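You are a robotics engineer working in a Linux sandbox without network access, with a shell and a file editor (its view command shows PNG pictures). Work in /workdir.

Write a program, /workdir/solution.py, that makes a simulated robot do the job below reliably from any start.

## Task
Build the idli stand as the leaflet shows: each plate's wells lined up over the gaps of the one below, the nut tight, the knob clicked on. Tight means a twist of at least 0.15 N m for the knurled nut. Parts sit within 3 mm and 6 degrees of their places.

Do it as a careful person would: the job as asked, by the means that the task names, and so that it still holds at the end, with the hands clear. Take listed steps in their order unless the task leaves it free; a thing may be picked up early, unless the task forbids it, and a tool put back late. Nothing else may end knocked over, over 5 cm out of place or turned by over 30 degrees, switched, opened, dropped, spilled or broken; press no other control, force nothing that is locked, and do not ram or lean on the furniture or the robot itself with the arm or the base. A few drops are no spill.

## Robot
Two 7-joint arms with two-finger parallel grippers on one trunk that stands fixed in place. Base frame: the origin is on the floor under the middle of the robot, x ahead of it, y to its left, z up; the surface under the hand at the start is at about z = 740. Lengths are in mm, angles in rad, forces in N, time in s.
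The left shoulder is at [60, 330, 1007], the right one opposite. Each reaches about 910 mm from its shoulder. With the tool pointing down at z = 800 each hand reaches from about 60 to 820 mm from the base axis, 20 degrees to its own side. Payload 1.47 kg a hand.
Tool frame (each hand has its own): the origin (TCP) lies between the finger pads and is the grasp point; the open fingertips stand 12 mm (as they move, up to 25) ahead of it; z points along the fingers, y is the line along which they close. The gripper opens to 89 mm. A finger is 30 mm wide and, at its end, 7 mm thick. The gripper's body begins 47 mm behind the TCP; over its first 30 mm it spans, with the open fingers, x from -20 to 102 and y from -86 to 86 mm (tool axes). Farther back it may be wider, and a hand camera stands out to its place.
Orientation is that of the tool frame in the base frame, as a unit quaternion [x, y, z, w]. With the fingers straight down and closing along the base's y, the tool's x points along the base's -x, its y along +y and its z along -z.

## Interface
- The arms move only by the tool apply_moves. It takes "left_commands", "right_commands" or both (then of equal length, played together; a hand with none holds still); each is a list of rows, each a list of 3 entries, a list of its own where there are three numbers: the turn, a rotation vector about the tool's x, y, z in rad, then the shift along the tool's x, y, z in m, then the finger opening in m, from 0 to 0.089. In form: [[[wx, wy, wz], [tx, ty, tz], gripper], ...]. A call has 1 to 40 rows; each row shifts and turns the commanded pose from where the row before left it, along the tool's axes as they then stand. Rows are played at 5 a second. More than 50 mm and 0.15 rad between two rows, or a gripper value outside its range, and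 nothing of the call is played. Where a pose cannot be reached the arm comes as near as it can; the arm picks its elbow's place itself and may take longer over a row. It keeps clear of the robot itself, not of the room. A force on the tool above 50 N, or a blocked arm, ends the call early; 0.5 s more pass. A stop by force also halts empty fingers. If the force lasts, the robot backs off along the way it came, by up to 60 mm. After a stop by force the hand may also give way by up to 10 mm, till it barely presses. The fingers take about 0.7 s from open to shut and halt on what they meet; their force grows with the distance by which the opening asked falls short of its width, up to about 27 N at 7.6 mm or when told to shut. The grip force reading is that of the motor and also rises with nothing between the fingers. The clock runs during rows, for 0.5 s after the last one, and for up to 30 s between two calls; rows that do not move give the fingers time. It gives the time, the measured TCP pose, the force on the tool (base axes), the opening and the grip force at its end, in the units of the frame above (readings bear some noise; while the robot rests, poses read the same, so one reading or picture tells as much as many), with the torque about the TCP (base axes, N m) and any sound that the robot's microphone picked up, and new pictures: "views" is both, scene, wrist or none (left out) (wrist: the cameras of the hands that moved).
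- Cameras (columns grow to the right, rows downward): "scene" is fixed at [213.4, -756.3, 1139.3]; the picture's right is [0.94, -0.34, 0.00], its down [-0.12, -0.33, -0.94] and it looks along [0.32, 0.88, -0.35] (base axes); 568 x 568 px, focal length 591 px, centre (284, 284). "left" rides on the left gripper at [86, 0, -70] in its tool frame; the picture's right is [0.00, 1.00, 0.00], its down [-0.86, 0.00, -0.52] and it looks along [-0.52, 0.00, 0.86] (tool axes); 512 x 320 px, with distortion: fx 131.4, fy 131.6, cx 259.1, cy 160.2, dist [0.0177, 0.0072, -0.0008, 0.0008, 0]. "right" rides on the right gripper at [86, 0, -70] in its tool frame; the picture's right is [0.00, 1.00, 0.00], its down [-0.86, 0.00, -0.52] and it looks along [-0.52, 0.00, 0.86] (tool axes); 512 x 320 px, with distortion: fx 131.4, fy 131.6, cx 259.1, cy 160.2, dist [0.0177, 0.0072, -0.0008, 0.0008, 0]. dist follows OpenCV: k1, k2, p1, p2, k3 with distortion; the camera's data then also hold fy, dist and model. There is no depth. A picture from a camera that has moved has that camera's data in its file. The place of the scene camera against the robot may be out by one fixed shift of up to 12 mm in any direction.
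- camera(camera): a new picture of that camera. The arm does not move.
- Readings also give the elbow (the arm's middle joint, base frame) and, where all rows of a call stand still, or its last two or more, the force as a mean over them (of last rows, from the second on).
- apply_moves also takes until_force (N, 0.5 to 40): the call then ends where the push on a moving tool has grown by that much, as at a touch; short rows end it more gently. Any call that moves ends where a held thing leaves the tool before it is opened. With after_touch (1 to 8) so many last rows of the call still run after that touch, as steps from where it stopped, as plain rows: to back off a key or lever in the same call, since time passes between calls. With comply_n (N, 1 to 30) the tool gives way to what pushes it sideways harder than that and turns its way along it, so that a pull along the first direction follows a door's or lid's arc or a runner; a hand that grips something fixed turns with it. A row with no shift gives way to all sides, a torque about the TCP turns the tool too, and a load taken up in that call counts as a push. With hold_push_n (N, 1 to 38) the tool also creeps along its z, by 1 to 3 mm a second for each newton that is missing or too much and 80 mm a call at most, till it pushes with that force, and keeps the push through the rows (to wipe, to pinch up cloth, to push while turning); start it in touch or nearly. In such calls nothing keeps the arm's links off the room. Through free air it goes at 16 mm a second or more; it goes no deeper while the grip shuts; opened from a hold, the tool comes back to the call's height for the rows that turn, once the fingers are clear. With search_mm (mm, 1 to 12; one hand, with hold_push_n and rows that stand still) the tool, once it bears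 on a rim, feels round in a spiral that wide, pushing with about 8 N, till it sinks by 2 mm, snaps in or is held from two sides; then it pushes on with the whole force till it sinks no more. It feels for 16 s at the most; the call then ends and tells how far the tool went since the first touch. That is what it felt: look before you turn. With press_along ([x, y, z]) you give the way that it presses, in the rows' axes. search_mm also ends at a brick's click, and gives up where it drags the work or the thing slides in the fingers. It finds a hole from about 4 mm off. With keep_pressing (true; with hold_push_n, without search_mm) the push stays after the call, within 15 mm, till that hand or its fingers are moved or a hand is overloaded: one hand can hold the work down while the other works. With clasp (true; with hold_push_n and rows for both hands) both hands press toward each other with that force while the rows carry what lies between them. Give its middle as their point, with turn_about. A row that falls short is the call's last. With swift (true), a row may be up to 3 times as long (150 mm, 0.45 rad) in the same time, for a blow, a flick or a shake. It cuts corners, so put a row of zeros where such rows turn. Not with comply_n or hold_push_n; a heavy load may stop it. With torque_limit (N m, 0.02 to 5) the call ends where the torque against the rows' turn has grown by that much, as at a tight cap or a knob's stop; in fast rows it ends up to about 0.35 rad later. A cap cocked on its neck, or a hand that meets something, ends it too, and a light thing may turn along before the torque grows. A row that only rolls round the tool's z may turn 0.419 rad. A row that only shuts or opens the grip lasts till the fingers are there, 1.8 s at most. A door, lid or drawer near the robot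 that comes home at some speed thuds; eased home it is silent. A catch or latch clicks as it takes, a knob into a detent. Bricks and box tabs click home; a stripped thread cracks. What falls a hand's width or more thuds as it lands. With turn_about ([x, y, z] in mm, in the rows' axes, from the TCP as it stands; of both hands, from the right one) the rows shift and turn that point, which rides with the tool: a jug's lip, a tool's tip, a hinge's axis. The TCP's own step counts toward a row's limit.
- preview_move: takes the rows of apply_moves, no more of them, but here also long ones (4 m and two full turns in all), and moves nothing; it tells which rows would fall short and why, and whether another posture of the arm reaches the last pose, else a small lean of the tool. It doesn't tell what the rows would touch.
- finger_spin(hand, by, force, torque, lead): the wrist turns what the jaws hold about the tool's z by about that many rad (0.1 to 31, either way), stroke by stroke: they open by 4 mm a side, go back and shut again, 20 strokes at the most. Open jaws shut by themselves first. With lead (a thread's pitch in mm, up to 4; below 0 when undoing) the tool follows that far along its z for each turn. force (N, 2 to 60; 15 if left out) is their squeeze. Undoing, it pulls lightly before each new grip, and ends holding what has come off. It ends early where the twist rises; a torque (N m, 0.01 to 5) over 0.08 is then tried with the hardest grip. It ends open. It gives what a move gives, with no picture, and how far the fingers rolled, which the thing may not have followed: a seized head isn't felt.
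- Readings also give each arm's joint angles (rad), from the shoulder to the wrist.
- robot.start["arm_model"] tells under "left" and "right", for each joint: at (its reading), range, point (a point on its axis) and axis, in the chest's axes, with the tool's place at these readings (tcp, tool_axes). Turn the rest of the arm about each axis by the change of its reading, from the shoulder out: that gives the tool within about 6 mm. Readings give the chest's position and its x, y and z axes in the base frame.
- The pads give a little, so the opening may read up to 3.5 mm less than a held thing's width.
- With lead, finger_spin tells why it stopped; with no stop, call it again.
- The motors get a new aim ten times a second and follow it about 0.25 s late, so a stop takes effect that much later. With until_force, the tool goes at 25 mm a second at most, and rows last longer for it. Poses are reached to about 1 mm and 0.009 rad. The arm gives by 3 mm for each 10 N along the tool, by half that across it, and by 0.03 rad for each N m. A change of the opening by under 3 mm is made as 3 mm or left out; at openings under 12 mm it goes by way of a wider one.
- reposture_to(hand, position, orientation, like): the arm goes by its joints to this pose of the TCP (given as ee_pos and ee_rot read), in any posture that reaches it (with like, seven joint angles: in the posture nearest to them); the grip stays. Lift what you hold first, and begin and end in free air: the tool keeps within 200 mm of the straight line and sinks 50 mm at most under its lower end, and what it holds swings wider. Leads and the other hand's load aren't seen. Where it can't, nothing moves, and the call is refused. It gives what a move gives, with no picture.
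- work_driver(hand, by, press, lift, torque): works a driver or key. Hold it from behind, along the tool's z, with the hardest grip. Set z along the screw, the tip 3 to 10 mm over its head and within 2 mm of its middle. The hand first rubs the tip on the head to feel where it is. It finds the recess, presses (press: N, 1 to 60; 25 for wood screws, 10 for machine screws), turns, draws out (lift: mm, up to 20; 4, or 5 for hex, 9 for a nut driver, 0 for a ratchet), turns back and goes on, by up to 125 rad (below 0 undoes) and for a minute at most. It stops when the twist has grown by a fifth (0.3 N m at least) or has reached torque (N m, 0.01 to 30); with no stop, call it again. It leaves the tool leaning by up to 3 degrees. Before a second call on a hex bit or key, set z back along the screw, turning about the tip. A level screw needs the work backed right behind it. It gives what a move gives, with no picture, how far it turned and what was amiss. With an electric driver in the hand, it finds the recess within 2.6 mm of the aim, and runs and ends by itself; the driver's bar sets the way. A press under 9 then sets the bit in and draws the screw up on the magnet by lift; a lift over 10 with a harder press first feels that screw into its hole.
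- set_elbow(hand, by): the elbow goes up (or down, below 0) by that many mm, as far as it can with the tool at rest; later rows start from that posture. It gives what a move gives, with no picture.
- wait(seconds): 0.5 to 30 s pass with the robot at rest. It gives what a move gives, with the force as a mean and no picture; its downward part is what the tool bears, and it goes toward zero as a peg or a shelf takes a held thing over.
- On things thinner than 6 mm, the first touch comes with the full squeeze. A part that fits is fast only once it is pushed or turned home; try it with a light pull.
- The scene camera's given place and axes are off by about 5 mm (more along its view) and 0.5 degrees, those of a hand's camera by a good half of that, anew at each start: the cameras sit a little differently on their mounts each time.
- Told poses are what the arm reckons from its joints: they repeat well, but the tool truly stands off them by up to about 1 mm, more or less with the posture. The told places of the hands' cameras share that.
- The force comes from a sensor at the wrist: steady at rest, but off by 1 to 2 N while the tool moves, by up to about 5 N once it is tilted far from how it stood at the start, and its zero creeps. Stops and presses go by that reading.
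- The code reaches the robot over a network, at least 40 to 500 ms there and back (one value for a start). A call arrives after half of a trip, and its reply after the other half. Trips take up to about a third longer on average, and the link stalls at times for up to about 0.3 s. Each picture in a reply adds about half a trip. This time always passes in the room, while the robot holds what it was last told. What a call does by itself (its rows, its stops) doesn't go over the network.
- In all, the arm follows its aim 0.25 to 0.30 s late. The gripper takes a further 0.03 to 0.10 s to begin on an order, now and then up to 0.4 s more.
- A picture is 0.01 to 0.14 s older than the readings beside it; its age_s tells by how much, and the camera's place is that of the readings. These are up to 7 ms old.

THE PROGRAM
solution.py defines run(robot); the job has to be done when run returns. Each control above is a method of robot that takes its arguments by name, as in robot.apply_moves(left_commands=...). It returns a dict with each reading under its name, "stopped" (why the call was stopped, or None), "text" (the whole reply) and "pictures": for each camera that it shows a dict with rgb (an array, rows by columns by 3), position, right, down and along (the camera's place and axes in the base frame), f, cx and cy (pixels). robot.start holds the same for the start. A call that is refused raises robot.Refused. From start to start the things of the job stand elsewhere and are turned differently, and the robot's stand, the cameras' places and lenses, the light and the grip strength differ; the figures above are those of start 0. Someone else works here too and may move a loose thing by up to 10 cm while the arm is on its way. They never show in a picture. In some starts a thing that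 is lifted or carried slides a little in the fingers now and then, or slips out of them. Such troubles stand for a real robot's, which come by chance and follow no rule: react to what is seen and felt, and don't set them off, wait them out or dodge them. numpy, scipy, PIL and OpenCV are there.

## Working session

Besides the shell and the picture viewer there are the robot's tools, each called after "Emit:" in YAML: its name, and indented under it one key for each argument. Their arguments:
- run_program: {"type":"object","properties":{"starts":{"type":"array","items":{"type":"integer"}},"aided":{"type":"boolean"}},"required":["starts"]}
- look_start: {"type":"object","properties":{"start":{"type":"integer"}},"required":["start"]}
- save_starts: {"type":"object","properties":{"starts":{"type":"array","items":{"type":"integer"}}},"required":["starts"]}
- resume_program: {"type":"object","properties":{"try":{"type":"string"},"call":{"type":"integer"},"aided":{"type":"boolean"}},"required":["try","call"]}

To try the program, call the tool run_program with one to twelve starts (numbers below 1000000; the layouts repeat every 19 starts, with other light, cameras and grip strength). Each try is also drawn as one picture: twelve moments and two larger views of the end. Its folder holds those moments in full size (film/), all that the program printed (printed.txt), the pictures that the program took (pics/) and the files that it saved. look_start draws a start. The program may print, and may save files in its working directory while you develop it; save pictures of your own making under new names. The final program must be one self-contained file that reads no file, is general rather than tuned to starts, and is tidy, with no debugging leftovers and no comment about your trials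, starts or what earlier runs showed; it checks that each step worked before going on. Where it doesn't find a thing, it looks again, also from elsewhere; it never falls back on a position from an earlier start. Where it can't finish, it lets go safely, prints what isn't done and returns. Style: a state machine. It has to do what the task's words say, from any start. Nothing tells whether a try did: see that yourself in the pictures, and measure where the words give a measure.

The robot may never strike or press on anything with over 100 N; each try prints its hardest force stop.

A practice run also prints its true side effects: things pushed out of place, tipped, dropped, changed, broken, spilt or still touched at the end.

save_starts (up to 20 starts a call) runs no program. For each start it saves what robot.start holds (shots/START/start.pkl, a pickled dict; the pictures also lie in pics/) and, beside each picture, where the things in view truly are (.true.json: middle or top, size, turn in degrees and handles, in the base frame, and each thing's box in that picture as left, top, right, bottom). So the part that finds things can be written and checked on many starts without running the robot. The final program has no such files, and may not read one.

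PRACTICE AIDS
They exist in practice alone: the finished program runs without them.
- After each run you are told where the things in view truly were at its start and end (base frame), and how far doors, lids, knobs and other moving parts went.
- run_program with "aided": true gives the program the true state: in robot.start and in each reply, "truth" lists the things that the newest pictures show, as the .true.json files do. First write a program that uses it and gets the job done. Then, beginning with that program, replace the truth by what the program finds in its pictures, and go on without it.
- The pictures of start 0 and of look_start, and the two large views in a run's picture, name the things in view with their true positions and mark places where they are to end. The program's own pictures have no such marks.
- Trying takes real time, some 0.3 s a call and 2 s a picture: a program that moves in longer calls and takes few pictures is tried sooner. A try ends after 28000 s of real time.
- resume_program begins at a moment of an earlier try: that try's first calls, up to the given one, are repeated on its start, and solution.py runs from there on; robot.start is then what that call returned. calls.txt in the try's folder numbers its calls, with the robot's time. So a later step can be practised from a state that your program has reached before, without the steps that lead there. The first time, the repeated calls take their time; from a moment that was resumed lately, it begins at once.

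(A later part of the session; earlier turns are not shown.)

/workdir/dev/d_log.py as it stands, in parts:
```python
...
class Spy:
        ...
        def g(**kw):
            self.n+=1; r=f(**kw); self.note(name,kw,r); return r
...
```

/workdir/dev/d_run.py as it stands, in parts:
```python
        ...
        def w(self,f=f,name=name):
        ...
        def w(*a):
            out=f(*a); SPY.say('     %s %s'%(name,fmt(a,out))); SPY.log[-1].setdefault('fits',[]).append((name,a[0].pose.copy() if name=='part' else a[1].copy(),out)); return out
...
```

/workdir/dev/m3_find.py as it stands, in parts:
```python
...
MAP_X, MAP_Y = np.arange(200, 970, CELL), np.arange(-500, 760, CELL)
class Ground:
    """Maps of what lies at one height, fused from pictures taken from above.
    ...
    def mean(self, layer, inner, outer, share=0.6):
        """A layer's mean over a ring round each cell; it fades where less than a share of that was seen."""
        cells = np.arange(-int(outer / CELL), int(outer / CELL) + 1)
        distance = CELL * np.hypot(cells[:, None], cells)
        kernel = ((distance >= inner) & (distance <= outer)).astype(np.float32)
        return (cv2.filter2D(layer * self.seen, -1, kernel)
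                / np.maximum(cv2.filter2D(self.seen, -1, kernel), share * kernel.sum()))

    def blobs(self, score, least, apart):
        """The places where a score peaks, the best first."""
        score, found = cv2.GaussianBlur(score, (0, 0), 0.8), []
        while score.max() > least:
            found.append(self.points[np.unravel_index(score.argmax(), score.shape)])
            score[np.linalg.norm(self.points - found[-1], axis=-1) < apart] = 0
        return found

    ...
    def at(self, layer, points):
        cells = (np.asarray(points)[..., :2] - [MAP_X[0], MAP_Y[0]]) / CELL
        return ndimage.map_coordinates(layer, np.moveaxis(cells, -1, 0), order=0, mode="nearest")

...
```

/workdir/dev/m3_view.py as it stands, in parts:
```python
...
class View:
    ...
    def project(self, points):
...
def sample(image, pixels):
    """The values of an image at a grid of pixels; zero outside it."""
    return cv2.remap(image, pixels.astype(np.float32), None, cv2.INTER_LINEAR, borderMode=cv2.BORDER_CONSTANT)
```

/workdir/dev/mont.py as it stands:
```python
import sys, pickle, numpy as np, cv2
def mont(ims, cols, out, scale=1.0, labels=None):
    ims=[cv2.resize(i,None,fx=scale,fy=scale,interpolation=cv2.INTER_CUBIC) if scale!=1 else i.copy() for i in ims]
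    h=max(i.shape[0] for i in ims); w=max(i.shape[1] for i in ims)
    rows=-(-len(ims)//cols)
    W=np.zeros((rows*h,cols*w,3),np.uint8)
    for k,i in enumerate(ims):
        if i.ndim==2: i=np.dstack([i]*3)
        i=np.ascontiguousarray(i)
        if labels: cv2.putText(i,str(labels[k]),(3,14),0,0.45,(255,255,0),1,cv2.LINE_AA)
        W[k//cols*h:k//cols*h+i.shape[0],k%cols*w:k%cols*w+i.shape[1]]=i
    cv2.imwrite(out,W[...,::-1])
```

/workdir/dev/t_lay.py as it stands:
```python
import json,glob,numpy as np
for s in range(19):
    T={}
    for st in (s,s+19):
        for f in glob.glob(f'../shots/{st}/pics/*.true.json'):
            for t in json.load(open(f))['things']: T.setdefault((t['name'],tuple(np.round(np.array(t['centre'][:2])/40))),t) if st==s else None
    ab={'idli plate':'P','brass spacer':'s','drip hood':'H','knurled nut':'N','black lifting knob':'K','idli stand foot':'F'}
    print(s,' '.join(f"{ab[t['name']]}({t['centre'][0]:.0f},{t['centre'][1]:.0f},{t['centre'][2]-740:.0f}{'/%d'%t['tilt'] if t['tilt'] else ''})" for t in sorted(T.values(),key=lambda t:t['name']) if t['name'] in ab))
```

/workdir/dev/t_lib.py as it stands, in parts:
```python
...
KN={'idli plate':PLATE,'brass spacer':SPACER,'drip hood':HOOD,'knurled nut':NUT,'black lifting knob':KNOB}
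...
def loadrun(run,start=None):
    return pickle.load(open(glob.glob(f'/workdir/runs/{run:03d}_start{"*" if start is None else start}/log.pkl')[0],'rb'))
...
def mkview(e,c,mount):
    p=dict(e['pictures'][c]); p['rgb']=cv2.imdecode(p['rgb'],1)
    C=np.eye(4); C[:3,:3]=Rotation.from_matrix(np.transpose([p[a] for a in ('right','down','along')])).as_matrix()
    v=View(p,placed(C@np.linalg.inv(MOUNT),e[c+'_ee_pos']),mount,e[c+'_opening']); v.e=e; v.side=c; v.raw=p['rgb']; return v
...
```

```bash
cd /workdir; cd dev; cat ed.py tr.sh t_slip.py t_show.py t_lib.py t_pics.py t_part.py t_tight.py; ls
```

```text
def sub(f,a,b,n=1):
    s=open(f).read(); assert s.count(a)>=1,(f,a[:60]); assert n!=1 or s.count(a)==1,('many',f,a[:60]); open(f,'w').write(s.replace(a,b))
def between(f,a,b,new):
    s=open(f).read(); i=s.index(a); j=s.index(b,i+1) if b else len(s); open(f,'w').write(s[:i]+new+s[j:])
#!/bin/bash
# tr.sh run : troubles of each start
for d in /workdir/runs/$(printf %03d $1)_start*; do echo "== ${d##*_}"; awk '/^\[/{last=$1" "$3} /^!!/{s=substr($0,4,95); if(s==p){n++}else{if(n)print "    x" n+1; n=0; print "  " last " " s}; p=s} /STAGE/{print "  " $0} /Traceback|Error/{print} END{if(n)print "    x" n+1}' $d/trace.txt; done
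# slides and drops: true centre of the held thing in the facing frame, changes between pictures
from t_lib import *
n=0
for run in map(int,sys.argv[1:]):
 for st in starts(run):
  L=loadrun(run,st); last=None; out=[]; g=0
  for i,e in enumerate(L):
    kw=e['kw']; c='left' if ('left_commands' in kw or kw.get('hand')=='left') else 'right'
    if c+'_ee_pos' not in e or not e['extra'].get('kind'): continue
    T=placed(twist(np.r_[0,0,0,Rotation.from_quat(e[c+'_ee_rot']).as_rotvec()]),e[c+'_ee_pos'])
    if e['tag']=='grasp' and 'hold' not in e and e[c+'_gripper_force']>10: T0,t0,last=T,e['clock'],None; g+=1; path=0; P=T[:3,3]; continue
    if 'hold' not in e: continue
    path+=np.linalg.norm(T[:3,3]-P); P=T[:3,3]
    w='%s%d %s dt%.0f path%.0f up%.0f'%(e['extra']['kind'][:2],e['extra']['step'],e['tag'][:3]+'/'+e['name'][:3],e['clock']-t0,path,T[2,3]-T0[2,3])
    if 'left the tool' in (e.get('stopped') or ''): out.append('DROP c%d %s'%(e['call'],w)); continue
    if c in e.get('pictures',{}) and e.get('truth') and e[c+'_opening']>10 and e[c+'_gripper_force']>10:
        tip=apply(T,[[0,0,20]])[0]
        ts=[t for t in e['truth'] if KN.get(t['name']) and KN[t['name']].name==e['extra']['kind']]
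        if not ts: continue
        t=min(ts,key=lambda t:np.linalg.norm(t['centre']-tip)); kind=KN[t['name']]
        if np.linalg.norm(t['centre']-tip)>40: continue
        F=placed(turn('z',facing_of(T)),T[:3,3]); now=apply(np.linalg.inv(T),[t['centre']])[0]
        bel=T@e['hold']; dt=t['tilt']-tilt_of(bel)/DEG
        if last is None: last=apply(e['hold'],[[0,0,(kind.length-kind.hang)/2]])[0]+apply(np.linalg.inv(T),[T[:3,3]+UP])[0]; lt=0
        d=F[:3,:3].T@T[:3,:3]@(now-last)
        if np.linalg.norm(d)>2.6 or abs(dt-lt)>3.5: out.append('slide c%d %s %s tilt %d(%.0f)'%(e['call'],w,d.round(0),t['tilt'],tilt_of(bel)/DEG))
        last,lt=now,dt
  print(st,'grasps',g); [print('   ',o) for o in out]
# usage: t_show.py run start c0 c1  -> prints the calls
import sys; sys.argv+=[]
from t_lib import *
run,st,c0,c1=map(int,sys.argv[1:5]); L=loadrun(run,st)
for e in L:
    if c0<=e['call']<=c1:
        kw=e['kw']; s='left' if ('left_commands' in kw or kw.get('hand')=='left') else 'right'
        k={a.replace('_commands',''):b for a,b in kw.items() if a not in('position','orientation','like','hand')}
        print(e['call'],e['tag'][:6],e['name'][:5],k,e.get(s+'_ee_pos'),'F',e.get(s+'_wrist_force'),'o',e.get(s+'_opening'),e.get(s+'_gripper_force'),(e.get('stopped') or '')[:50],e.get('heard') or '', ('M',e.get(s+'_moment')) if len(sys.argv)>5 else '')
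import sys,glob,pickle,time,os
from mont import mont
for f in ('m0_head','m1_arm','m3_view','m3_fit','m3_shape','m3_find','m2_hand','m4_plan','m5_job'):
    if os.path.exists(f+'.py'): exec(compile(open(f+'.py').read(),f+'.py','exec'))
np.set_printoptions(precision=2,suppress=True,linewidth=190)
KN={'idli plate':PLATE,'brass spacer':SPACER,'drip hood':HOOD,'knurled nut':NUT,'black lifting knob':KNOB}
def tpose(t):
    k=KN[t['name']]; h=k.length+k.hang
    return shift(*t['centre'])@turn('z',(t['yaw']-30)*DEG)@shift(0,0,k.hang-h/2)
def loadrun(run,start=None):
    return pickle.load(open(glob.glob(f'/workdir/runs/{run:03d}_start{"*" if start is None else start}/log.pkl')[0],'rb'))
def starts(run): return sorted(int(p.split('start')[-1]) for p in glob.glob(f'/workdir/runs/{run:03d}_start*') if os.path.exists(p+'/log.pkl'))
def mkview(e,c,mount):
    p=dict(e['pictures'][c]); p['rgb']=cv2.imdecode(p['rgb'],1)
    C=np.eye(4); C[:3,:3]=Rotation.from_matrix(np.transpose([p[a] for a in ('right','down','along')])).as_matrix()
    v=View(p,placed(C@np.linalg.inv(MOUNT),e[c+'_ee_pos']),mount,e[c+'_opening']); v.e=e; v.side=c; v.raw=p['rgb']; return v
def calib(L,c):
    vs=[mkview(e,c,MOUNT) for e in L if c in e.get('pictures',{}) and e.get(c+'_opening',0)>88][:4]
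    for v in vs: v.pose=MOUNT; v.open[2:-2,2:-2]=1
    o=segments(apply(np.linalg.inv(MOUNT),np.vstack([GRIPPER_EDGES,GRIPPER_EDGES*[1,-1,1]])),1.0)
    d,s=fit(lambda e:o,MOUNT,vs,[1.8,1.8,3.6,.004,.004,.004]); return MOUNT@np.linalg.inv(d)@MOUNT
def allviews(L,mounts=None):
    M=mounts or {c:calib(L,c) for c in SIDES}
    return [mkview(e,c,M[c]) for e in L for c in e.get('pictures',{}) if c!='scene' and c+'_ee_pos' in e]
def alltruth(L):
    out={}
    for e in L:
        for t in e.get('truth') or []: out[(t['name'],tuple(np.round(np.array(t['centre'])/15)))]=t
    return list(out.values())
def zoom(v,pts,centre,half,k,gamma=0.7):
    c=np.round(v.project(np.array([centre],float))[0]).astype(int)
    im=cv2.getRectSubPix(v.raw,(2*half,2*half),(float(c[0])-0.5,float(c[1])-0.5)); im=(255*(im/255.)**gamma).astype(np.uint8)
    im=cv2.resize(im,None,fx=k,fy=k,interpolation=cv2.INTER_CUBIC)
    for p in (v.project(pts) if len(pts) else []):
        q=np.round((p-c+half+0.5)*k-0.5).astype(int)
        if (q>=0).all() and (q<2*half*k).all(): im[q[1],q[0]]=(255,0,0)
    return im
# usage: t_pics.py run start calls... -> crops round the tool centre
from t_lib import *
run,st=map(int,sys.argv[1:3]); L=loadrun(run,st); M=L[0]['mounts']; ims=[];lab=[]
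half=int(os.environ.get('H',50)); k=int(os.environ.get('K',3))
for e in L:
    if str(e['call']) in sys.argv[3:]:
        for c in e.get('pictures',{}):
            if c=='scene': continue
            v=mkview(e,c,M[c]); ims.append(zoom(v,[],apply(v.tool,[[0,0,22]])[0],half,k)); lab.append(e['call'])
mont(ims,int(os.environ.get('C',4)),'/tmp/m.png',labels=lab)
# t_part.py run start call [run start call...] : the close fits at a call
from t_lib import *
a=list(map(int,sys.argv[1:])); ims=[];lab=[]
for run,st,c in zip(a[::3],a[1::3],a[2::3]):
    L=loadrun(run,st); M=L[0]['mounts']
    i=next(i for i in range(c,len(L)) if any(f[0]=='part' for f in L[i].get('fits',[])))
    _,guess,(P,sh)=[f for f in L[i]['fits'] if f[0]=='part'][0]; kind={k.name:k for k in STEPS}[L[i]['extra']['kind']]
    for e in [e for e in L[max(i-6,0):i+1] if e.get('pictures') and e['tag']=='approach'][-2:]:
        s=list(e['pictures'])[0]; v=mkview(e,s,M[s]); pts,_=kind.shape(apply(np.linalg.inv(P),[v.eye])[0])
        v.raw=(v.raw*(0.75+0.25*v.open[...,None])).astype(np.uint8)
        ims.append(zoom(v,apply(P,pts),Part(kind,guess).middle,*((90,2) if kind.hang else (30,6)))); lab.append('%d %d'%(st,e['call']))
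mont(ims,4,'/tmp/m.png',labels=lab,scale=0.8)
from t_lib import *
run=int(sys.argv[1])
for st in starts(run):
    L=loadrun(run,st); o=[]
    for e in L:
        if e['tag'] in('tighten','screw') and e['name']!='reposture_to':
            kw=e['kw']; s='left' if ('left_commands' in kw or kw.get('hand')=='left') else 'right'
            if e['name']=='finger_spin': o.append('S%.0f/%.1f%s'%(float(str(e['fingers rolled']).split()[0]),e[s+'_ee_pos'][2],'!' if e['stopped'] else ''))
            elif e['tag']=='tighten': o.append(('%d' if e[s+'_gripper_force']>10 else '(%d)')%round(100*e[s+'_moment'][2])+('x' if e['stopped'] else ''))
    if o: print(st,' '.join(o))
base.py
build.sh
cam0.py
d_cam.py
d_job1.py
d_job2.py
d_job3.py
d_job4.py
d_job5.py
d_job6.py
d_log.py
d_model.py
d_run.py
d_util.py
e1.py
e2.py
e3.py
e4.py
ed.py
kin0.py
m0_head.py
m1_arm.py
m2_hand.py
m3_find.py
m3_fit.py
m3_shape.py
m3_view.py
m4_plan.py
m5_job.py
m6_run.py
mont.py
t_bias.py
t_cal.py
t_cal2.py
t_cal3.py
t_col.py
t_find.py
t_held.py
t_hold.py
t_ik.py
t_k.py
t_lay.py
t_lib.py
t_log.py
t_map.py
t_p.py
t_part.py
t_pics.py
t_plan.py
t_plan2.py
t_rod.py
t_shape.py
t_show.py
t_slip.py
t_start.py
t_tight.py
t_tmp.py
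t_v.py
tr.sh
```

View /workdir/start0/pics/000_scene.png

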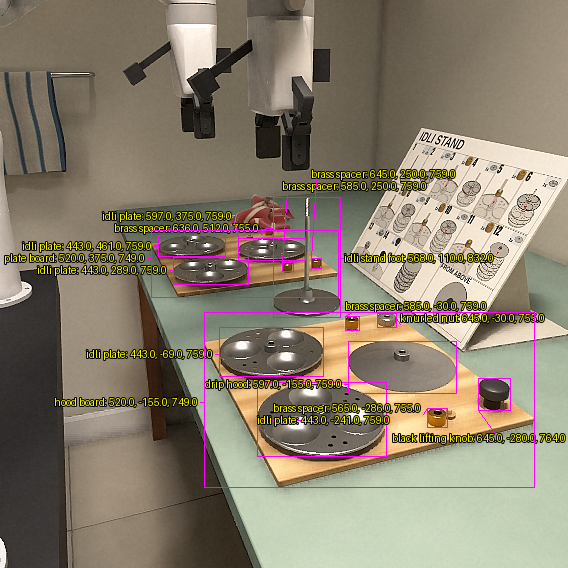

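```bash
cd /workdir/dev; python3 t_lay.py; cat t_plan.py; cat t_find.py; ./tr.sh 18
```

```text
0 K(645,-280,24) s(636,512,15) s(585,250,19) s(645,250,19) s(585,-30,19) s(565,-286,15) H(597,-155,19) P(443,461,19) P(443,289,19) P(597,375,19) P(443,-69,19) P(443,-241,19) F(568,110,92) N(645,-30,15)
1 K(579,-333,24) s(500,459,15) s(535,200,19) s(595,200,19) s(517,-84,19) s(519,-334,19) H(530,-209,19) P(393,411,19) P(393,239,19) P(547,325,19) P(376,-124,19) P(377,-296,19) F(482,54,92) N(577,-83,15)
2 K(718,-178,24) s(714,605,15) s(658,346,15) s(695,350,19) s(635,70,19) s(660,-163,15) H(647,-55,19) P(493,561,19) P(493,389,19) P(647,475,19) P(493,31,19) P(493,-141,19) F(589,219,92) N(695,70,15)
3 K(745,-335,24) s(714,465,15) s(690,184,17/15) s(745,200,19) s(881,-223,6) s(683,-317,15) H(697,-210,19) P(543,411,19) P(543,239,19) P(697,325,19) P(542,-124,19) P(543,-296,19) F(633,64,92) N(744,-85,15)
4 K(675,-267,24) s(672,535,15) s(635,250,19) s(695,250,19) s(628,-34,19) s(748,-197,6) H(638,-160,19) P(493,461,19) P(493,289,19) P(647,375,19) P(486,-71,19) P(482,-243,19) F(571,112,92) N(805,-170,6)
5 K(545,-280,24) s(501,537,15) s(492,334,15) s(477,237,18/16) s(485,-30,19) s(596,-218,6) H(497,-155,19) P(355,547,16/7) P(343,289,19) P(604,441,16/7) P(343,-69,19) P(343,-241,19) F(433,101,92) N(560,-27,15)
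6 K(685,-236,15) s(573,585,15) s(608,293,15) s(645,300,19) s(638,32,15) s(575,-230,19) H(589,-106,19) P(404,566,18/3) P(443,339,19) P(597,425,19) P(437,-17,19) P(434,-189,19) F(542,146,92) N(705,-140,6)
7 K(692,-218,15) s(633,577,15) s(585,300,19) s(645,300,19) s(585,20,19) s(585,-230,19) H(597,-105,19) P(443,511,19) P(443,339,19) P(597,425,19) P(443,-19,19) P(443,-191,19) F(524,162,92) N(645,20,15)
8 K(803,-283,15) s(667,537,15) s(635,250,19) s(695,250,19) s(635,-30,19) s(651,-278,18/15) H(647,-155,19) P(446,481,19) P(493,289,19) P(647,375,19) P(493,-69,19) P(493,-241,19) F(599,114,92) N(691,-18,15)
9 K(600,-335,24) s(620,496,11/43) s(548,192,18/16) s(595,200,19) s(534,-80,19) s(526,-330,19) H(542,-205,19) P(393,411,19) P(393,239,19) P(547,325,19) P(391,-114,19) P(386,-286,19) F(440,66,92) N(743,-261,6)
10 K(737,-373,24) s(627,408,15) s(685,150,19) s(761,146,17/15) s(685,-130,19) s(685,-380,19) H(697,-255,19) P(500,374,19) P(543,189,19) P(697,275,19) P(543,-169,19) P(543,-341,19) F(661,5,92) N(849,-344,6)
11 K(728,-293,24) s(730,509,15) s(685,250,19) s(745,250,19) s(882,-191,6) s(795,-275,6) H(687,-165,19) P(543,461,19) P(543,289,19) P(697,375,19) P(537,-71,19) P(528,-243,19) F(615,106,92) N(741,-43,15)
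12 K(595,-280,24) s(577,520,15) s(553,233,15) s(595,250,19) s(535,-30,19) s(535,-280,19) H(547,-155,19) P(393,461,19) P(346,203,16/7) P(547,375,19) P(393,-69,19) P(393,-241,19) F(515,114,92) N(595,-30,15)
13 K(789,-165,15) s(668,634,15) s(688,332,15) s(744,335,18/17) s(668,69,19) s(652,-184,15) H(681,-56,19) P(543,561,19) P(478,227,10) P(697,475,19) P(527,29,19) P(528,-143,19) F(661,201,92) N(728,70,15)
14 K(798,-215,15) s(633,583,15) s(687,282,15) s(745,300,19) s(670,20,19) s(672,-230,19) H(683,-105,19) P(490,574,19/3) P(543,339,19) P(697,425,19) P(528,-20,19) P(530,-192,19) F(643,165,92) N(730,21,15)
15 K(541,-191,24) s(558,608,15) s(464,333,15) s(545,350,19) s(670,-56,6) s(481,-189,19) H(496,-65,19) P(343,561,19) P(277,218,10) P(497,475,19) P(344,25,19) P(340,-147,19) F(460,210,92) N(547,59,15)
16 K(595,-280,24) s(591,552,9/90) s(562,318,15) s(517,295,15) s(535,-30,19) s(535,-280,19) H(547,-155,19) P(385,427,19) P(347,209,15/9) P(637,424,17/8) P(393,-69,19) P(380,-253,19) F(523,111,92) N(702,-222,6)
17 K(545,-280,24) s(548,556,9/90) s(485,250,19) s(545,250,19) s(485,-30,19) s(484,-263,17/14) H(497,-155,19) P(343,461,19) P(313,289,19) P(517,421,19) P(343,-69,19) P(343,-241,19) F(433,112,92) N(717,-166,6)
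18 K(595,-380,24) s(574,407,15) s(535,150,19) s(577,148,15) s(535,-130,19) s(549,-369,15) H(547,-255,19) P(341,424,17/5) P(393,189,19) P(547,275,19) P(393,-169,19) P(393,-341,19) F(489,4,92) N(595,-130,15)
exec(open('t_lib.py').read())
class R: pass
def setup(s):
    L=loadrun(15,s); r=R(); r.start=pickle.load(open(f'/workdir/shots/{s}/start.pkl','rb')); arms=[Arm(r,h) for h in SIDES]
    w=World(); w.update(allviews(L)); return w,Planner(w,arms),arms,alltruth(L)
if __name__=='__main__':
  for s in map(int,sys.argv[1:]):
    w,pl,arms,T=setup(s); t0=time.time(); busy=arms[0]; out=''
    for p in w.parts:
        t=min([t for t in T if t['name'] in KN],key=lambda t:np.linalg.norm(np.array(t['centre'])-p.middle))
        if t['tilt']==0: p.pose=placed(levelled(p.pose),np.append(p.pose[:2,3],t['centre'][2]-(p.kind.length-p.kind.hang)/2))
    while len(w.stack)<13:
        k=STEPS[len(w.stack)]; p=pl.choose(k,busy)
        if not p: out+=f' NONE {k.name}'; break
        out+=f' {k.name[0]}{p.arm.side[0].upper()}{p.cost:.1f}'; busy=p.arm; w.parts.remove(p.part)
        if k.hang: w.spots.append(np.append(p.part.middle[:2],p.part.lowest))
        if not p.goal.on_rod:
            w.parts.append(Part(k,p.goal.frames(p.part.pose)[0])); out+='*'
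            if out.count('*')>6: break
            continue
        if k is PLATE:
            _,_,tool=min(pl.placings(p.arm,p.part,p.grasp@p.hold,p.hold,p.goal,{}),key=lambda x:x[0]+0.08*np.abs(x[1]-p.entry).max())
            w.stand=placed(turn('z',yaw_of(tool@p.hold)),w.stand[:3,3])
        w.stack.append(k)
    print(s,s%19,out,'%.0fs'%(time.time()-t0))
exec(open('t_lib.py').read())
run=int(sys.argv[1])
for s in starts(run):
    L=loadrun(run,s); V=[v for v in allviews(L) if v.e['tag'] in('start','survey')][:8]; T=alltruth(L); t0=time.time()
    lf=find_leaflet(V); foot=np.array([t for t in T if 'foot' in t['name']][0]['centre'])
    F=Ground(V,TABLE_Z+4).discs(FOOT_RADIUS)
    print(s,'L',(lf[:2,3]-foot[:2]).round(),'%.0f'%(yaw_of(lf)/DEG),'F',*[f[:2]-foot[:2] for f in F],end='')
    for v in V:
        v.hide(apply(lf,[(b*np.tan(LEAFLET_LEAN)-6,a,b) for b in np.linspace(-3,LEAFLET_HEIGHT,8) for a in np.linspace(-220,220,8)]))
        v.hide(np.vstack([ring(64,z,24) for z in (740,750)])+foot*[1,1,0]); v.hide(np.vstack([ring(8,z,8) for z in np.linspace(750,930,6)])+foot*[1,1,0])
    P=find_parts(Ground(V,757),V,STEPS); out=''
    for t in T:
        if t['name'] not in KN: continue
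        k=KN[t['name']]; c=np.array(t['centre']); near=[p for p in P if p.kind is k and np.linalg.norm(p.middle[:2]-c[:2])<15]
        if not near: out+=f' MISSING {k.name}{c}'; continue
        p=near[0]; P.remove(p); d=apply(p.pose,[[0,0,(k.length-k.hang)/2]])[0]-c
        out+=f' {k.name[0]}{np.hypot(*d[:2]):.0f}'
        if hasattr(p,'dbg'): out+='[%.2f %.2f]'%p.dbg
        if k.hang: out+=f'/{d[2]:.0f}/{tilt_of(p.pose)/DEG-t["tilt"]:.0f}'
        if k is PLATE: out+=f'/{wrap(yaw_of(p.pose)/DEG-t["yaw"]+30,120):.0f}'
    print('   ',out,'EXTRA' if P else '',[(p.kind.name,p.middle[:2].tolist(),getattr(p,'dbg',0)) for p in P[:3]] or '','%.0fs'%(time.time()-t0))
== start77
  [10 c327 seat: the hood does not go down to its seat
  [11 c401 carry: the right arm was stopped: stopped in row 5 (right hand): the held thing left the tool; 
  [13 c518 The idli stand is built.
== start79
  [0 c36 seat: the plate does not go down to its seat
  [1 c92 approach: the spacer is not where it was seen
  [9 c384 choose: no spacer is in sight and in reach
  [9 t928 c406 cpu0] choose spacer right [ 878.4 -224.6  746.5] cost 1.31 STAGE
  [9 c406 approach: the spacer is not where it was seen
  [9 c429 choose: no spacer is in sight and in reach
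  [9 t1141 c510 cpu0] choose spacer right [ 875.5 -227.8  746.5] cost 1.72 STAGE
    x6
  [9 c538 Not done: spacer (step 10), hood (step 11), nut (step 12), knob (step 13)
== start81
  [2 c75 grasp: the right arm was stopped: stopped in row 4 (right hand): the held thing left the tool; 
  [9 c395 seat: the spacer does not go down to its seat
  [13 c603 The idli stand is built.
== start82
  [4 c167 seat: the plate does not go down to its seat
  [13 c505 The idli stand is built.
== start84
  [13 c456 The idli stand is built.
== start85
  [0 c26 carry: the right arm was stopped: stopped (right hand): the held thing left the tool; the comma
  [6 c238 choose: no plate is in sight and in reach
    x8
  [6 c383 Not done: plate (step 7), spacer (step 8), plate (step 9), spacer (step 10), hood (step 11), nu
== start86
  [0 c20 grasp: the right arm was stopped: stopped in row 5 (right hand): the held thing left the tool; 
  [2 c109 approach: the plate is not where it was seen
  [2 c160 seat: the plate has left the fingers
  [2 c161 regrip: the right arm fell short
  [2 c168 regrip: the plate is not on the rod
  [2 c203 carry: the stand is not where it was seen
    x4
  [2 c268 finish: the right arm was stopped: stopped (right hand): the held thing left the tool; the comm
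  [2 c268 Not done: plate (step 3), spacer (step 4), plate (step 5), spacer (step 6), plate (step 7), spa
== start87
  [4 c180 seat: the plate does not go down to its seat
  [5 c256 seat: the spacer does not go down to its seat
  [13 c549 The idli stand is built.
== start88
  [3 c118 seat: the spacer does not go down to its seat
  [13 c473 The idli stand is built.
== start89
  [8 c261 approach: the plate is not where it was seen
  [13 c492 The idli stand is built.
== start92
  [0 c26 carry: the right arm was stopped: stopped (right hand): the held thing left the tool; the comma
  [0 c51 approach: the plate is not where it was seen
  [2 c146 carry: the right arm was stopped: stopped (right hand): the held thing left the tool; the comma
  [4 c228 carry: the left arm was stopped: stopped (left hand): the held thing left the tool; the command
  [4 t575 c255 cpu2] choose plate right [459.2 184.8 766. ] cost 0.31 STAGE
  [4 c260 grasp: the right arm was stopped: stopped in row 6 (right hand): the held thing left the tool; 
    x2
  [4 c352 seat: the plate does not go down to its seat
  [4 c398 thread: the right arm fell short
  [5 c460 seat: the spacer does not go down to its seat
  [6 t1177 c531 cpu1] choose plate left [596.8 197.9 757.7] cost 0.20 STAGE
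  [6 t1194 c539 cpu1] choose plate left [596.1 198.5 755.9] cost 0.94 STAGE
  [6 c553 grasp: something is in the way of the plate
  [6 t1280 c579 cpu1] choose plate left [598.  198.  757.1] cost 1.22 STAGE
  [6 t1302 c588 cpu1] choose plate left [596.7 199.2 756.9] cost 1.64 STAGE
  [6 t1321 c597 cpu1] choose plate left [596.1 198.3 756.1] cost 1.85 STAGE
  [6 c605 choose: no plate is in sight and in reach
  [6 t1386 c629 cpu1] choose plate left [598.6 198.2 759.1] cost 2.16 STAGE
    x7
  [6 c734 Not done: plate (step 7), spacer (step 8), plate (step 9), spacer (step 10), hood (step 11), nu
== start93
  [6 c204 approach: the plate is not where it was seen
  [9 c342 approach: the spacer is not where it was seen
    x2
  [9 c415 choose: no spacer is in sight and in reach
  [9 c448 approach: the spacer is not where it was seen
  [9 c485 choose: no spacer is in sight and in reach
    x4
  [9 c578 Not done: spacer (step 10), hood (step 11), nut (step 12), knob (step 13)
```

```bash
cd /workdir/dev; python3 t_slip.py 17 18; ls /workdir/runs/018_start92; cat /workdir/runs/018_start92/printed.txt | head -20; sed -n 1,60p /workdir/runs/018_start84/trace.txt | cut -c1-150
```

```text
57 grasps 39
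73 grasps 35
77 grasps 15
    DROP c402 nu11 car/app dt5 path153 up153
79 grasps 10
81 grasps 15
    DROP c80 pl2 gra/app dt3 path49 up49
    slide c178 pl4 car/app dt12 path512 up229 [ 0. -0. -3.] tilt 1(0)
    slide c329 sp9 gra/app dt4 path55 up55 [-3.  0. -3.] tilt 0(47)
    slide c332 sp9 car/app dt10 path734 up194 [ 0.  0. -1.] tilt 47(0)
    slide c384 sp9 car/app dt91 path1141 up194 [-1. -0.  1.] tilt 32(0)
82 grasps 14
    slide c250 sp5 gra/app dt4 path56 up56 [-3.  0. -0.] tilt 0(0)
    slide c357 sp9 gra/app dt4 path54 up54 [-3. -1. -0.] tilt 0(0)
84 grasps 13
    slide c64 sp1 car/app dt10 path719 up199 [-0. -0.  1.] tilt 3(0)
85 grasps 7
    DROP c28 pl0 car/rep dt8 path632 up230
86 grasps 8
    DROP c25 pl0 gra/app dt3 path53 up53
    slide c166 pl2 reg/app dt40 path869 up34 [ 4. -0. -2.] tilt 0(0)
    DROP c273 pl2 set/rep dt14 path800 up240
87 grasps 15
88 grasps 14
89 grasps 13
    slide c55 sp1 gra/app dt3 path55 up55 [-3.  0.  0.] tilt 0(0)
    slide c232 sp7 gra/app dt3 path55 up55 [-3.  1.  2.] tilt 15(17)
    slide c235 sp7 car/app dt9 path418 up198 [ 0. -1.  0.] tilt 2(0)
92 grasps 14
    DROP c28 pl0 car/rep dt9 path643 up231
    DROP c148 pl2 car/rep dt9 path333 up235
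    slide c228 pl4 gra/app dt4 path55 up54 [-3. -0. -1.] tilt 7(7)
    DROP c230 pl4 car/rep dt9 path514 up238
    DROP c265 pl4 gra/app dt4 path56 up56
    DROP c300 pl4 gra/app dt4 path55 up55
    slide c328 pl4 gra/app dt4 path54 up54 [-5.  0. -1.] tilt 34(4)
93 grasps 9
calls.txt
film
film.png
log.pkl
pics
printed.txt
solution.py
trace.txt
Not done: plate (step 7), spacer (step 8
     stand [599.9 113.7] yaw 0.0 72
     stand [ 634.5 -161.4] yaw 0.0 23
     stand [506.9 -73.3] yaw 0.0 32
     stand [641.5 363. ] yaw 0.0 37
     stand [449.1 468.5] yaw 0.0 39
     stand [ 506.9 -236.6] yaw 0.0 36
     stand [502.  303.6] yaw 0.0 39
[0 t26 c15 cpu4] survey [599.9 113.7] p(647,375) p(493,-70) h(645,-156) p(446,481) p(493,-242) p(494,288) s(695,250) s(635,250) s(650,-280) s(635,-30)
[0 t26 c15 cpu0] choose plate right [ 493.  -242.3  760. ] cost 0.07 
     part [ 493.3 -241.6  757. ] tilt 0 [75. 71.]
     part [ 493.3 -241.5  757. ] tilt 0 [75. 70. 67.]
[0 t42 c20 cpu1] approach 
     held [0.  0.  0.1] 0.2 deg [68.]
[0 t52 c25 cpu0] grasp open 20.8
     held [-0.  -0.   0.1] 0.0 deg [62.]
     stand [600.7 114. ] yaw 0.0 61
[0 t61 c29 cpu1] carry 
     feel True [600.3 114.2 921.8] dF [-0.3 -0.4  0. ]
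     feel False [600.  114.  917.5] dF [-0.1  0.1  0.1]
[0 t83 c39 cpu0] thread [600.  114.  917.5] 
     feel False [600.2 114.3 887.4] dF [-0.1  0.   0.2]
     feel False [600.  113.8 770.8] dF [-0.2 -0.1 -0.5]
     feel True [599.4 114.2 765.5] dF [0.5 0.1 1.7]
     held [ 0.   0.  -0.2] 0.0 deg [63.]
[0 t99 c43 cpu0] seat [599.4 114.2 765.3] 
     stand [599.3 114.2] yaw 150.5 71
     own 60
[1 t104 c45 cpu0] release 
[1 t104 c45 cpu0] choose spacer right [ 649.8 -279.9  755.5] cost 0.04 
     part [ 650.2 -279.6  750.1] tilt 14 [75. 81.]
[1 t116 c50 cpu1] approach 
[1 t116 c50 cpu0] choose spacer right [ 651.8 -279.5  756.4] cost 0.05 
     part [ 650.3 -279.5  749.6] tilt 17 [75. 79.]
     part [ 650.2 -279.4  749.9] tilt 19 [75. 78. 75.]
[1 t131 c56 cpu0] approach 
     held [-0.   0.   0.2] 0.0 deg [78.]
[1 t140 c61 cpu0] grasp open 18.8
     held [-0.  -0.  -0.1] 0.0 deg [73.]
     stand [600.1 114.4] yaw 150.1 69
[1 t148 c65 cpu1] carry 
     feel True [600.1 114.  921.4] dF [0.3 0.1 1.1]
     feel True [597.1 114.  922.7] dF [-0.2  0.1  1.4]
     feel False [601.8 114.7 917.4] dF [-0.3  0.4  0.2]
[1 t179 c80 cpu0] thread [601.8 114.7 917.4] 
     feel False [601.3 114.2 886.7] dF [-0.1 -0.1 -0.3]
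     feel False [601.5 114.6 783. ] dF [-0.1 -0.3  0.2]
     feel True [601.3 114.5 776.5] dF [0.3 0.1 0.8]
[1 t193 c83 cpu0] seat [601.3 114.5 776.5] 
     stand [599.7 114.3] yaw 150.4 69
     own 62
[2 t197 c85 cpu0] release 
[2 t197 c85 cpu0] choose plate right [493.1 -69.6 760.7] cost 0.06 
     part [493.2 -69.3 757.3] tilt 0 [79. 73.]
     part [493.2 -69.4 757.2] tilt 0 [79. 73. 67.]
[2 t211 c91 cpu1] approach 
     held [-0.   0.  -0.1] 5.5 deg [61.]
[2 t221 c96 cpu0] grasp open 19.6
     held [0.  0.  0.1] 0.1 deg [63.]
     stand [600.1 113.9] yaw 150.3 73
[2 t231 c100 cpu1] carry 
```

```bash
cd /workdir/runs; for s in 88:118 79:36 87:256; do st=${s%:*}; echo == $st; grep -n -m1 -B22 "does not go down" 018_start$st/trace.txt | cut -c1-110 | grep -v held | tail -14; done; echo; grep -B8 -A2 "thread: the right arm fell" 018_start92/trace.txt | cut -c1-130; grep -c "feel True.* 89[0-9]" 018_start*/trace.txt | tr '\n' ' '
```

```text
== 88
70-[3 t263 c109 cpu0] grasp open 20.1
72-     stand [513.9 115.8] yaw 15.3 65
73-[3 t273 c113 cpu1] carry 
74-     feel False [513.7 116.1 917.3] dF [-0.5 -0.6 -1. ]
75-[3 t284 c118 cpu0] thread [513.7 116.1 917.3] 
76-     feel True [514.1 116.1 892.8] dF [0.6 0.7 0.9]
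77-     feel True [514.6 116.6 892.7] dF [0.7 1.5 1. ]
78-     feel True [514.9 116.9 892.7] dF [0.6 2.1 0.4]
79-     feel True [514.5 117.8 892.9] dF [0.  1.7 0.7]
80-     feel True [515.  118.1 893. ] dF [-0.3  1.8  0.1]
81-     feel True [515.  119.4 892.7] dF [-0.3  1.6  0.6]
82-     feel True [515.2 120.  893. ] dF [-0.7  1.4  0.5]
83-     feel True [514.9 120.2 892.9] dF [-1.   0.9  0.9]
84:!! seat: the spacer does not go down to its seat
== 79
14-[0 t55 c27 cpu1] grasp open 20.8
16-     stand [634.2  64.9] yaw 0.0 64
17-[0 t64 c31 cpu1] carry 
18-     feel False [634.3  64.6 917.5] dF [-0.4  0.1 -0.1]
19-[0 t76 c36 cpu0] thread [634.3  64.6 917.5] 
20-     feel True [634.   64.5 891.9] dF [ 0.2 -0.1 -0.5]
22-     feel True [634.2  64.8 891.7] dF [ 0.6  0.5 -0.3]
24-     feel True [635.2  65.  891.7] dF [1.4 0.8 0.1]
26-     feel True [636.1  66.  891.6] dF [ 0.6  0.6 -0.3]
28-     feel True [635.7  66.  891.6] dF [1.2 1.4 0.2]
30-     feel True [636.8  67.1 892.6] dF [0.2 0.8 0.7]
32-     feel True [637.5  67.6 892.5] dF [0.8 1.3 2.2]
34-     feel True [637.1  68.2 891.5] dF [ 1.6  0.8 -0.4]
36:!! seat: the plate does not go down to its seat
== 87
108-     stand [615.6 105.3] yaw -0.4 79
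109-[4 t354 c170 cpu1] carry 
110-     feel True [615.1 105.3 921. ] dF [ 0.6 -0.2 -0.2]
111-     feel False [616.6 104.8 917.2] dF [-0.1  0.   0. ]
112-[4 t374 c180 cpu0] thread [616.6 104.8 917.2] 
113-     feel True [616.4 104.4 892.7] dF [0.  0.1 0. ]
115-     feel True [616.7 104.5 892. ] dF [ 0.2  0.2 -0.1]
117-     feel True [616.5 104.3 892. ] dF [-0.2 -0.1  0.1]
119-     feel True [616.4 104.2 891.8] dF [ 0.4 -0.2 -0.3]
121-     feel True [616.6 104.7 892. ] dF [ 0.1  0.  -0.1]
123-     feel True [616.6 104.7 891.6] dF [ 0.7 -0.4  0.2]
125-     feel True [617.2 104.8 892.8] dF [ 1.5 -0.4  1.4]
127-     feel True [617.3 104.6 892.8] dF [ 1.4 -1.2  1. ]
129:!! seat: the plate does not go down to its seat

     part [ 388.5 -127.4  757.5] tilt 0 [81. 75.]
     part [ 388.5 -127.4  757.4] tilt 0 [81. 76. 68.]
[4 t862 c389 cpu1] approach 
     held [0.  0.  0.1] 6.9 deg [61.]
[4 t872 c394 cpu0] grasp open 19.2
     held [ 0.  -0.  -0.2] 0.2 deg [65.]
     stand [518.3 106.6] yaw 142.8 55
[4 t880 c398 cpu1] carry 
!! thread: the right arm fell short
[4 t884 c400 cpu0] recover 
     feel True [ 388.7 -127.2  757.5] dF [ 0.1 -0.2  0.8]
018_start77/trace.txt:8 018_start79/trace.txt:9 018_start81/trace.txt:1 018_start82/trace.txt:9 018_start84/trace.txt:6 018_start85/trace.txt:1 018_start86/trace.txt:0 018_start87/trace.txt:26 018_start88/trace.txt:9 018_start89/trace.txt:5 018_start92/trace.txt:8 018_start93/trace.txt:4 
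```

```bash
cd /workdir/dev; cat > t_ground.py <<'EOF'
# t_ground.py run start call : the survey that ends at/after this call, as maps
from t_lib import *
def survey_views(L,c):
    M=L[0]['mounts']; i=next(i for i in range(c,len(L)) if L[i]['tag']=='survey'); j=i
    while j<len(L) and L[j]['tag']=='survey': j+=1
    while L[i-1]['tag']=='survey': i-=1
    return [mkview(e,s,M[s]) for e in L[i:j] for s in e.get('pictures',{}) if s!='scene'], L[j-1]
def rgbmap(V,z):
    P=np.stack(np.meshgrid(MAP_X,MAP_Y,[z],indexing='ij'),-1)[:,:,0]; t=0;w=1e-6
    for v in V:
        px=v.project(P); s=(sample(v.open,px)>.99)*(300/np.linalg.norm(P-v.eye,axis=-1))**8; t=t+s[...,None]*sample(v.rgb,px); w=w+s
    return (t/w[...,None]).clip(0,255).astype(np.uint8)
if __name__=='__main__':
    a=list(map(int,sys.argv[1:])); ims=[];lab=[]
    for run,st,c in zip(a[::3],a[1::3],a[2::3]):
        L=loadrun(run,st); V,e=survey_views(L,c); g=Ground(V,757); r=71
        sc=g.mean(g.steel,r-10,r)-g.mean(g.steel,r,r+10)-(1-g.mean(g.steel,0,r-10))
        print(st,[(p[:2].tolist(),round(float(g.at(sc,[p])[0]),2)) for p in g.blobs(sc,0.1,30)])
        T={}
        for v in V:
            for t in v.e.get('truth') or []: T[(t['name'],tuple(np.round(np.array(t['centre'])/8)))]=t
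        print([(t['name'].split()[-1],t['centre'],t['tilt']) for t in T.values() if t['name'] in KN])
        ims+=[rgbmap(V,757)[::-1,::-1],np.dstack([g.steel,g.brass,g.dark])[::-1,::-1].__mul__(255).astype(np.uint8)]; lab+=[st,st]
    mont([np.ascontiguousarray(i) for i in ims],2,'/tmp/m.png',labels=lab)
EOF
python3 t_ground.py 18 85 245 18 92 235 18 86 120
```

```text
85 [([540.0, -207.5], 0.62), ([575.0, 390.0], 0.41), ([547.5, 322.5], 0.38), ([440.0, 65.0], 0.37), ([722.5, -70.0], 0.19), ([710.0, 225.0], 0.18), ([560.0, 350.0], 0.12), ([712.5, 195.0], 0.12), ([722.5, -40.0], 0.11), ([717.5, 45.0], 0.11), ([715.0, 142.5], 0.11), ([717.5, 77.5], 0.11), ([720.0, 15.0], 0.11), ([715.0, 107.5], 0.11)]
[('plate', [440.0, 66.0, 815.0], 0), ('spacer', [620.0, 496.0, 751.0], 43), ('plate', [440.0, 67.0, 791.0], 0), ('spacer', [440.0, 66.0, 832.0], 0), ('plate', [547.0, 325.0, 759.0], 0), ('spacer', [595.0, 200.0, 759.0], 0), ('plate', [441.0, 66.0, 767.0], 0), ('spacer', [441.0, 65.0, 808.0], 0), ('plate', [573.0, 388.0, 768.0], 10), ('spacer', [441.0, 66.0, 784.0], 0), ('hood', [542.0, -205.0, 759.0], 0), ('nut', [743.0, -261.0, 746.0], 0), ('knob', [600.0, -335.0, 764.0], 0)]
92 [([542.5, -157.5], 0.6), ([457.5, 187.5], 0.4), ([597.5, 202.5], 0.23), ([727.5, -35.0], 0.2), ([200.0, -260.0], 0.18), ([520.0, 110.0], 0.18), ([200.0, -430.0], 0.16), ([200.0, -302.5], 0.15), ([200.0, -230.0], 0.14), ([725.0, 252.5], 0.13), ([200.0, -400.0], 0.13), ([200.0, -95.0], 0.13), ([200.0, -460.0], 0.12), ([730.0, -5.0], 0.12), ([200.0, -125.0], 0.12), ([727.5, 25.0], 0.12), ([200.0, 167.5], 0.11), ([200.0, -155.0], 0.12), ([200.0, -65.0], 0.11)]
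[('plate', [520.0, 110.0, 792.0], 7), ('spacer', [591.0, 552.0, 749.0], 90), ('plate', [458.0, 186.0, 768.0], 14), ('spacer', [562.0, 318.0, 755.0], 0), ('plate', [608.0, 152.0, 781.0], 27), ('spacer', [521.0, 110.0, 809.0], 6), ('plate', [521.0, 110.0, 767.0], 1), ('spacer', [535.0, -30.0, 759.0], 0), ('plate', [596.0, 201.0, 753.0], 170), ('spacer', [521.0, 110.0, 784.0], 1), ('hood', [547.0, -155.0, 759.0], 0), ('nut', [702.0, -223.0, 746.0], 0), ('knob', [595.0, -280.0, 764.0], 0)]
86 [([695.0, 275.0], 0.6), ([662.5, 5.0], 0.6), ([690.0, -255.0], 0.56), ([557.5, -232.5], 0.51), ([500.0, 375.0], 0.47), ([540.0, 187.5], 0.44), ([862.5, -205.0], 0.24), ([860.0, 92.5], 0.16), ([892.5, -207.5], 0.14), ([860.0, 62.5], 0.12), ([862.5, -175.0], 0.12), ([860.0, -80.0], 0.11), ([862.5, -140.0], 0.11), ([860.0, -110.0], 0.11), ([860.0, 32.5], 0.11), ([922.5, -207.5], 0.11), ([862.5, -20.0], 0.11), ([862.5, -50.0], 0.11), ([967.5, -217.5], 0.11)]
[('plate', [500.0, 374.0, 759.0], 0), ('spacer', [627.0, 408.0, 755.0], 0), ('plate', [543.0, 189.0, 759.0], 0), ('spacer', [685.0, 150.0, 759.0], 0), ('plate', [697.0, 275.0, 759.0], 0), ('spacer', [761.0, 146.0, 757.0], 15), ('plate', [560.0, -232.0, 759.0], 0), ('spacer', [685.0, -130.0, 759.0], 0), ('plate', [661.0, 5.0, 767.0], 0), ('spacer', [661.0, 5.0, 784.0], 0), ('hood', [697.0, -255.0, 759.0], 0), ('nut', [849.0, -344.0, 746.0], 0), ('knob', [737.0, -373.0, 764.0], 0)]
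```

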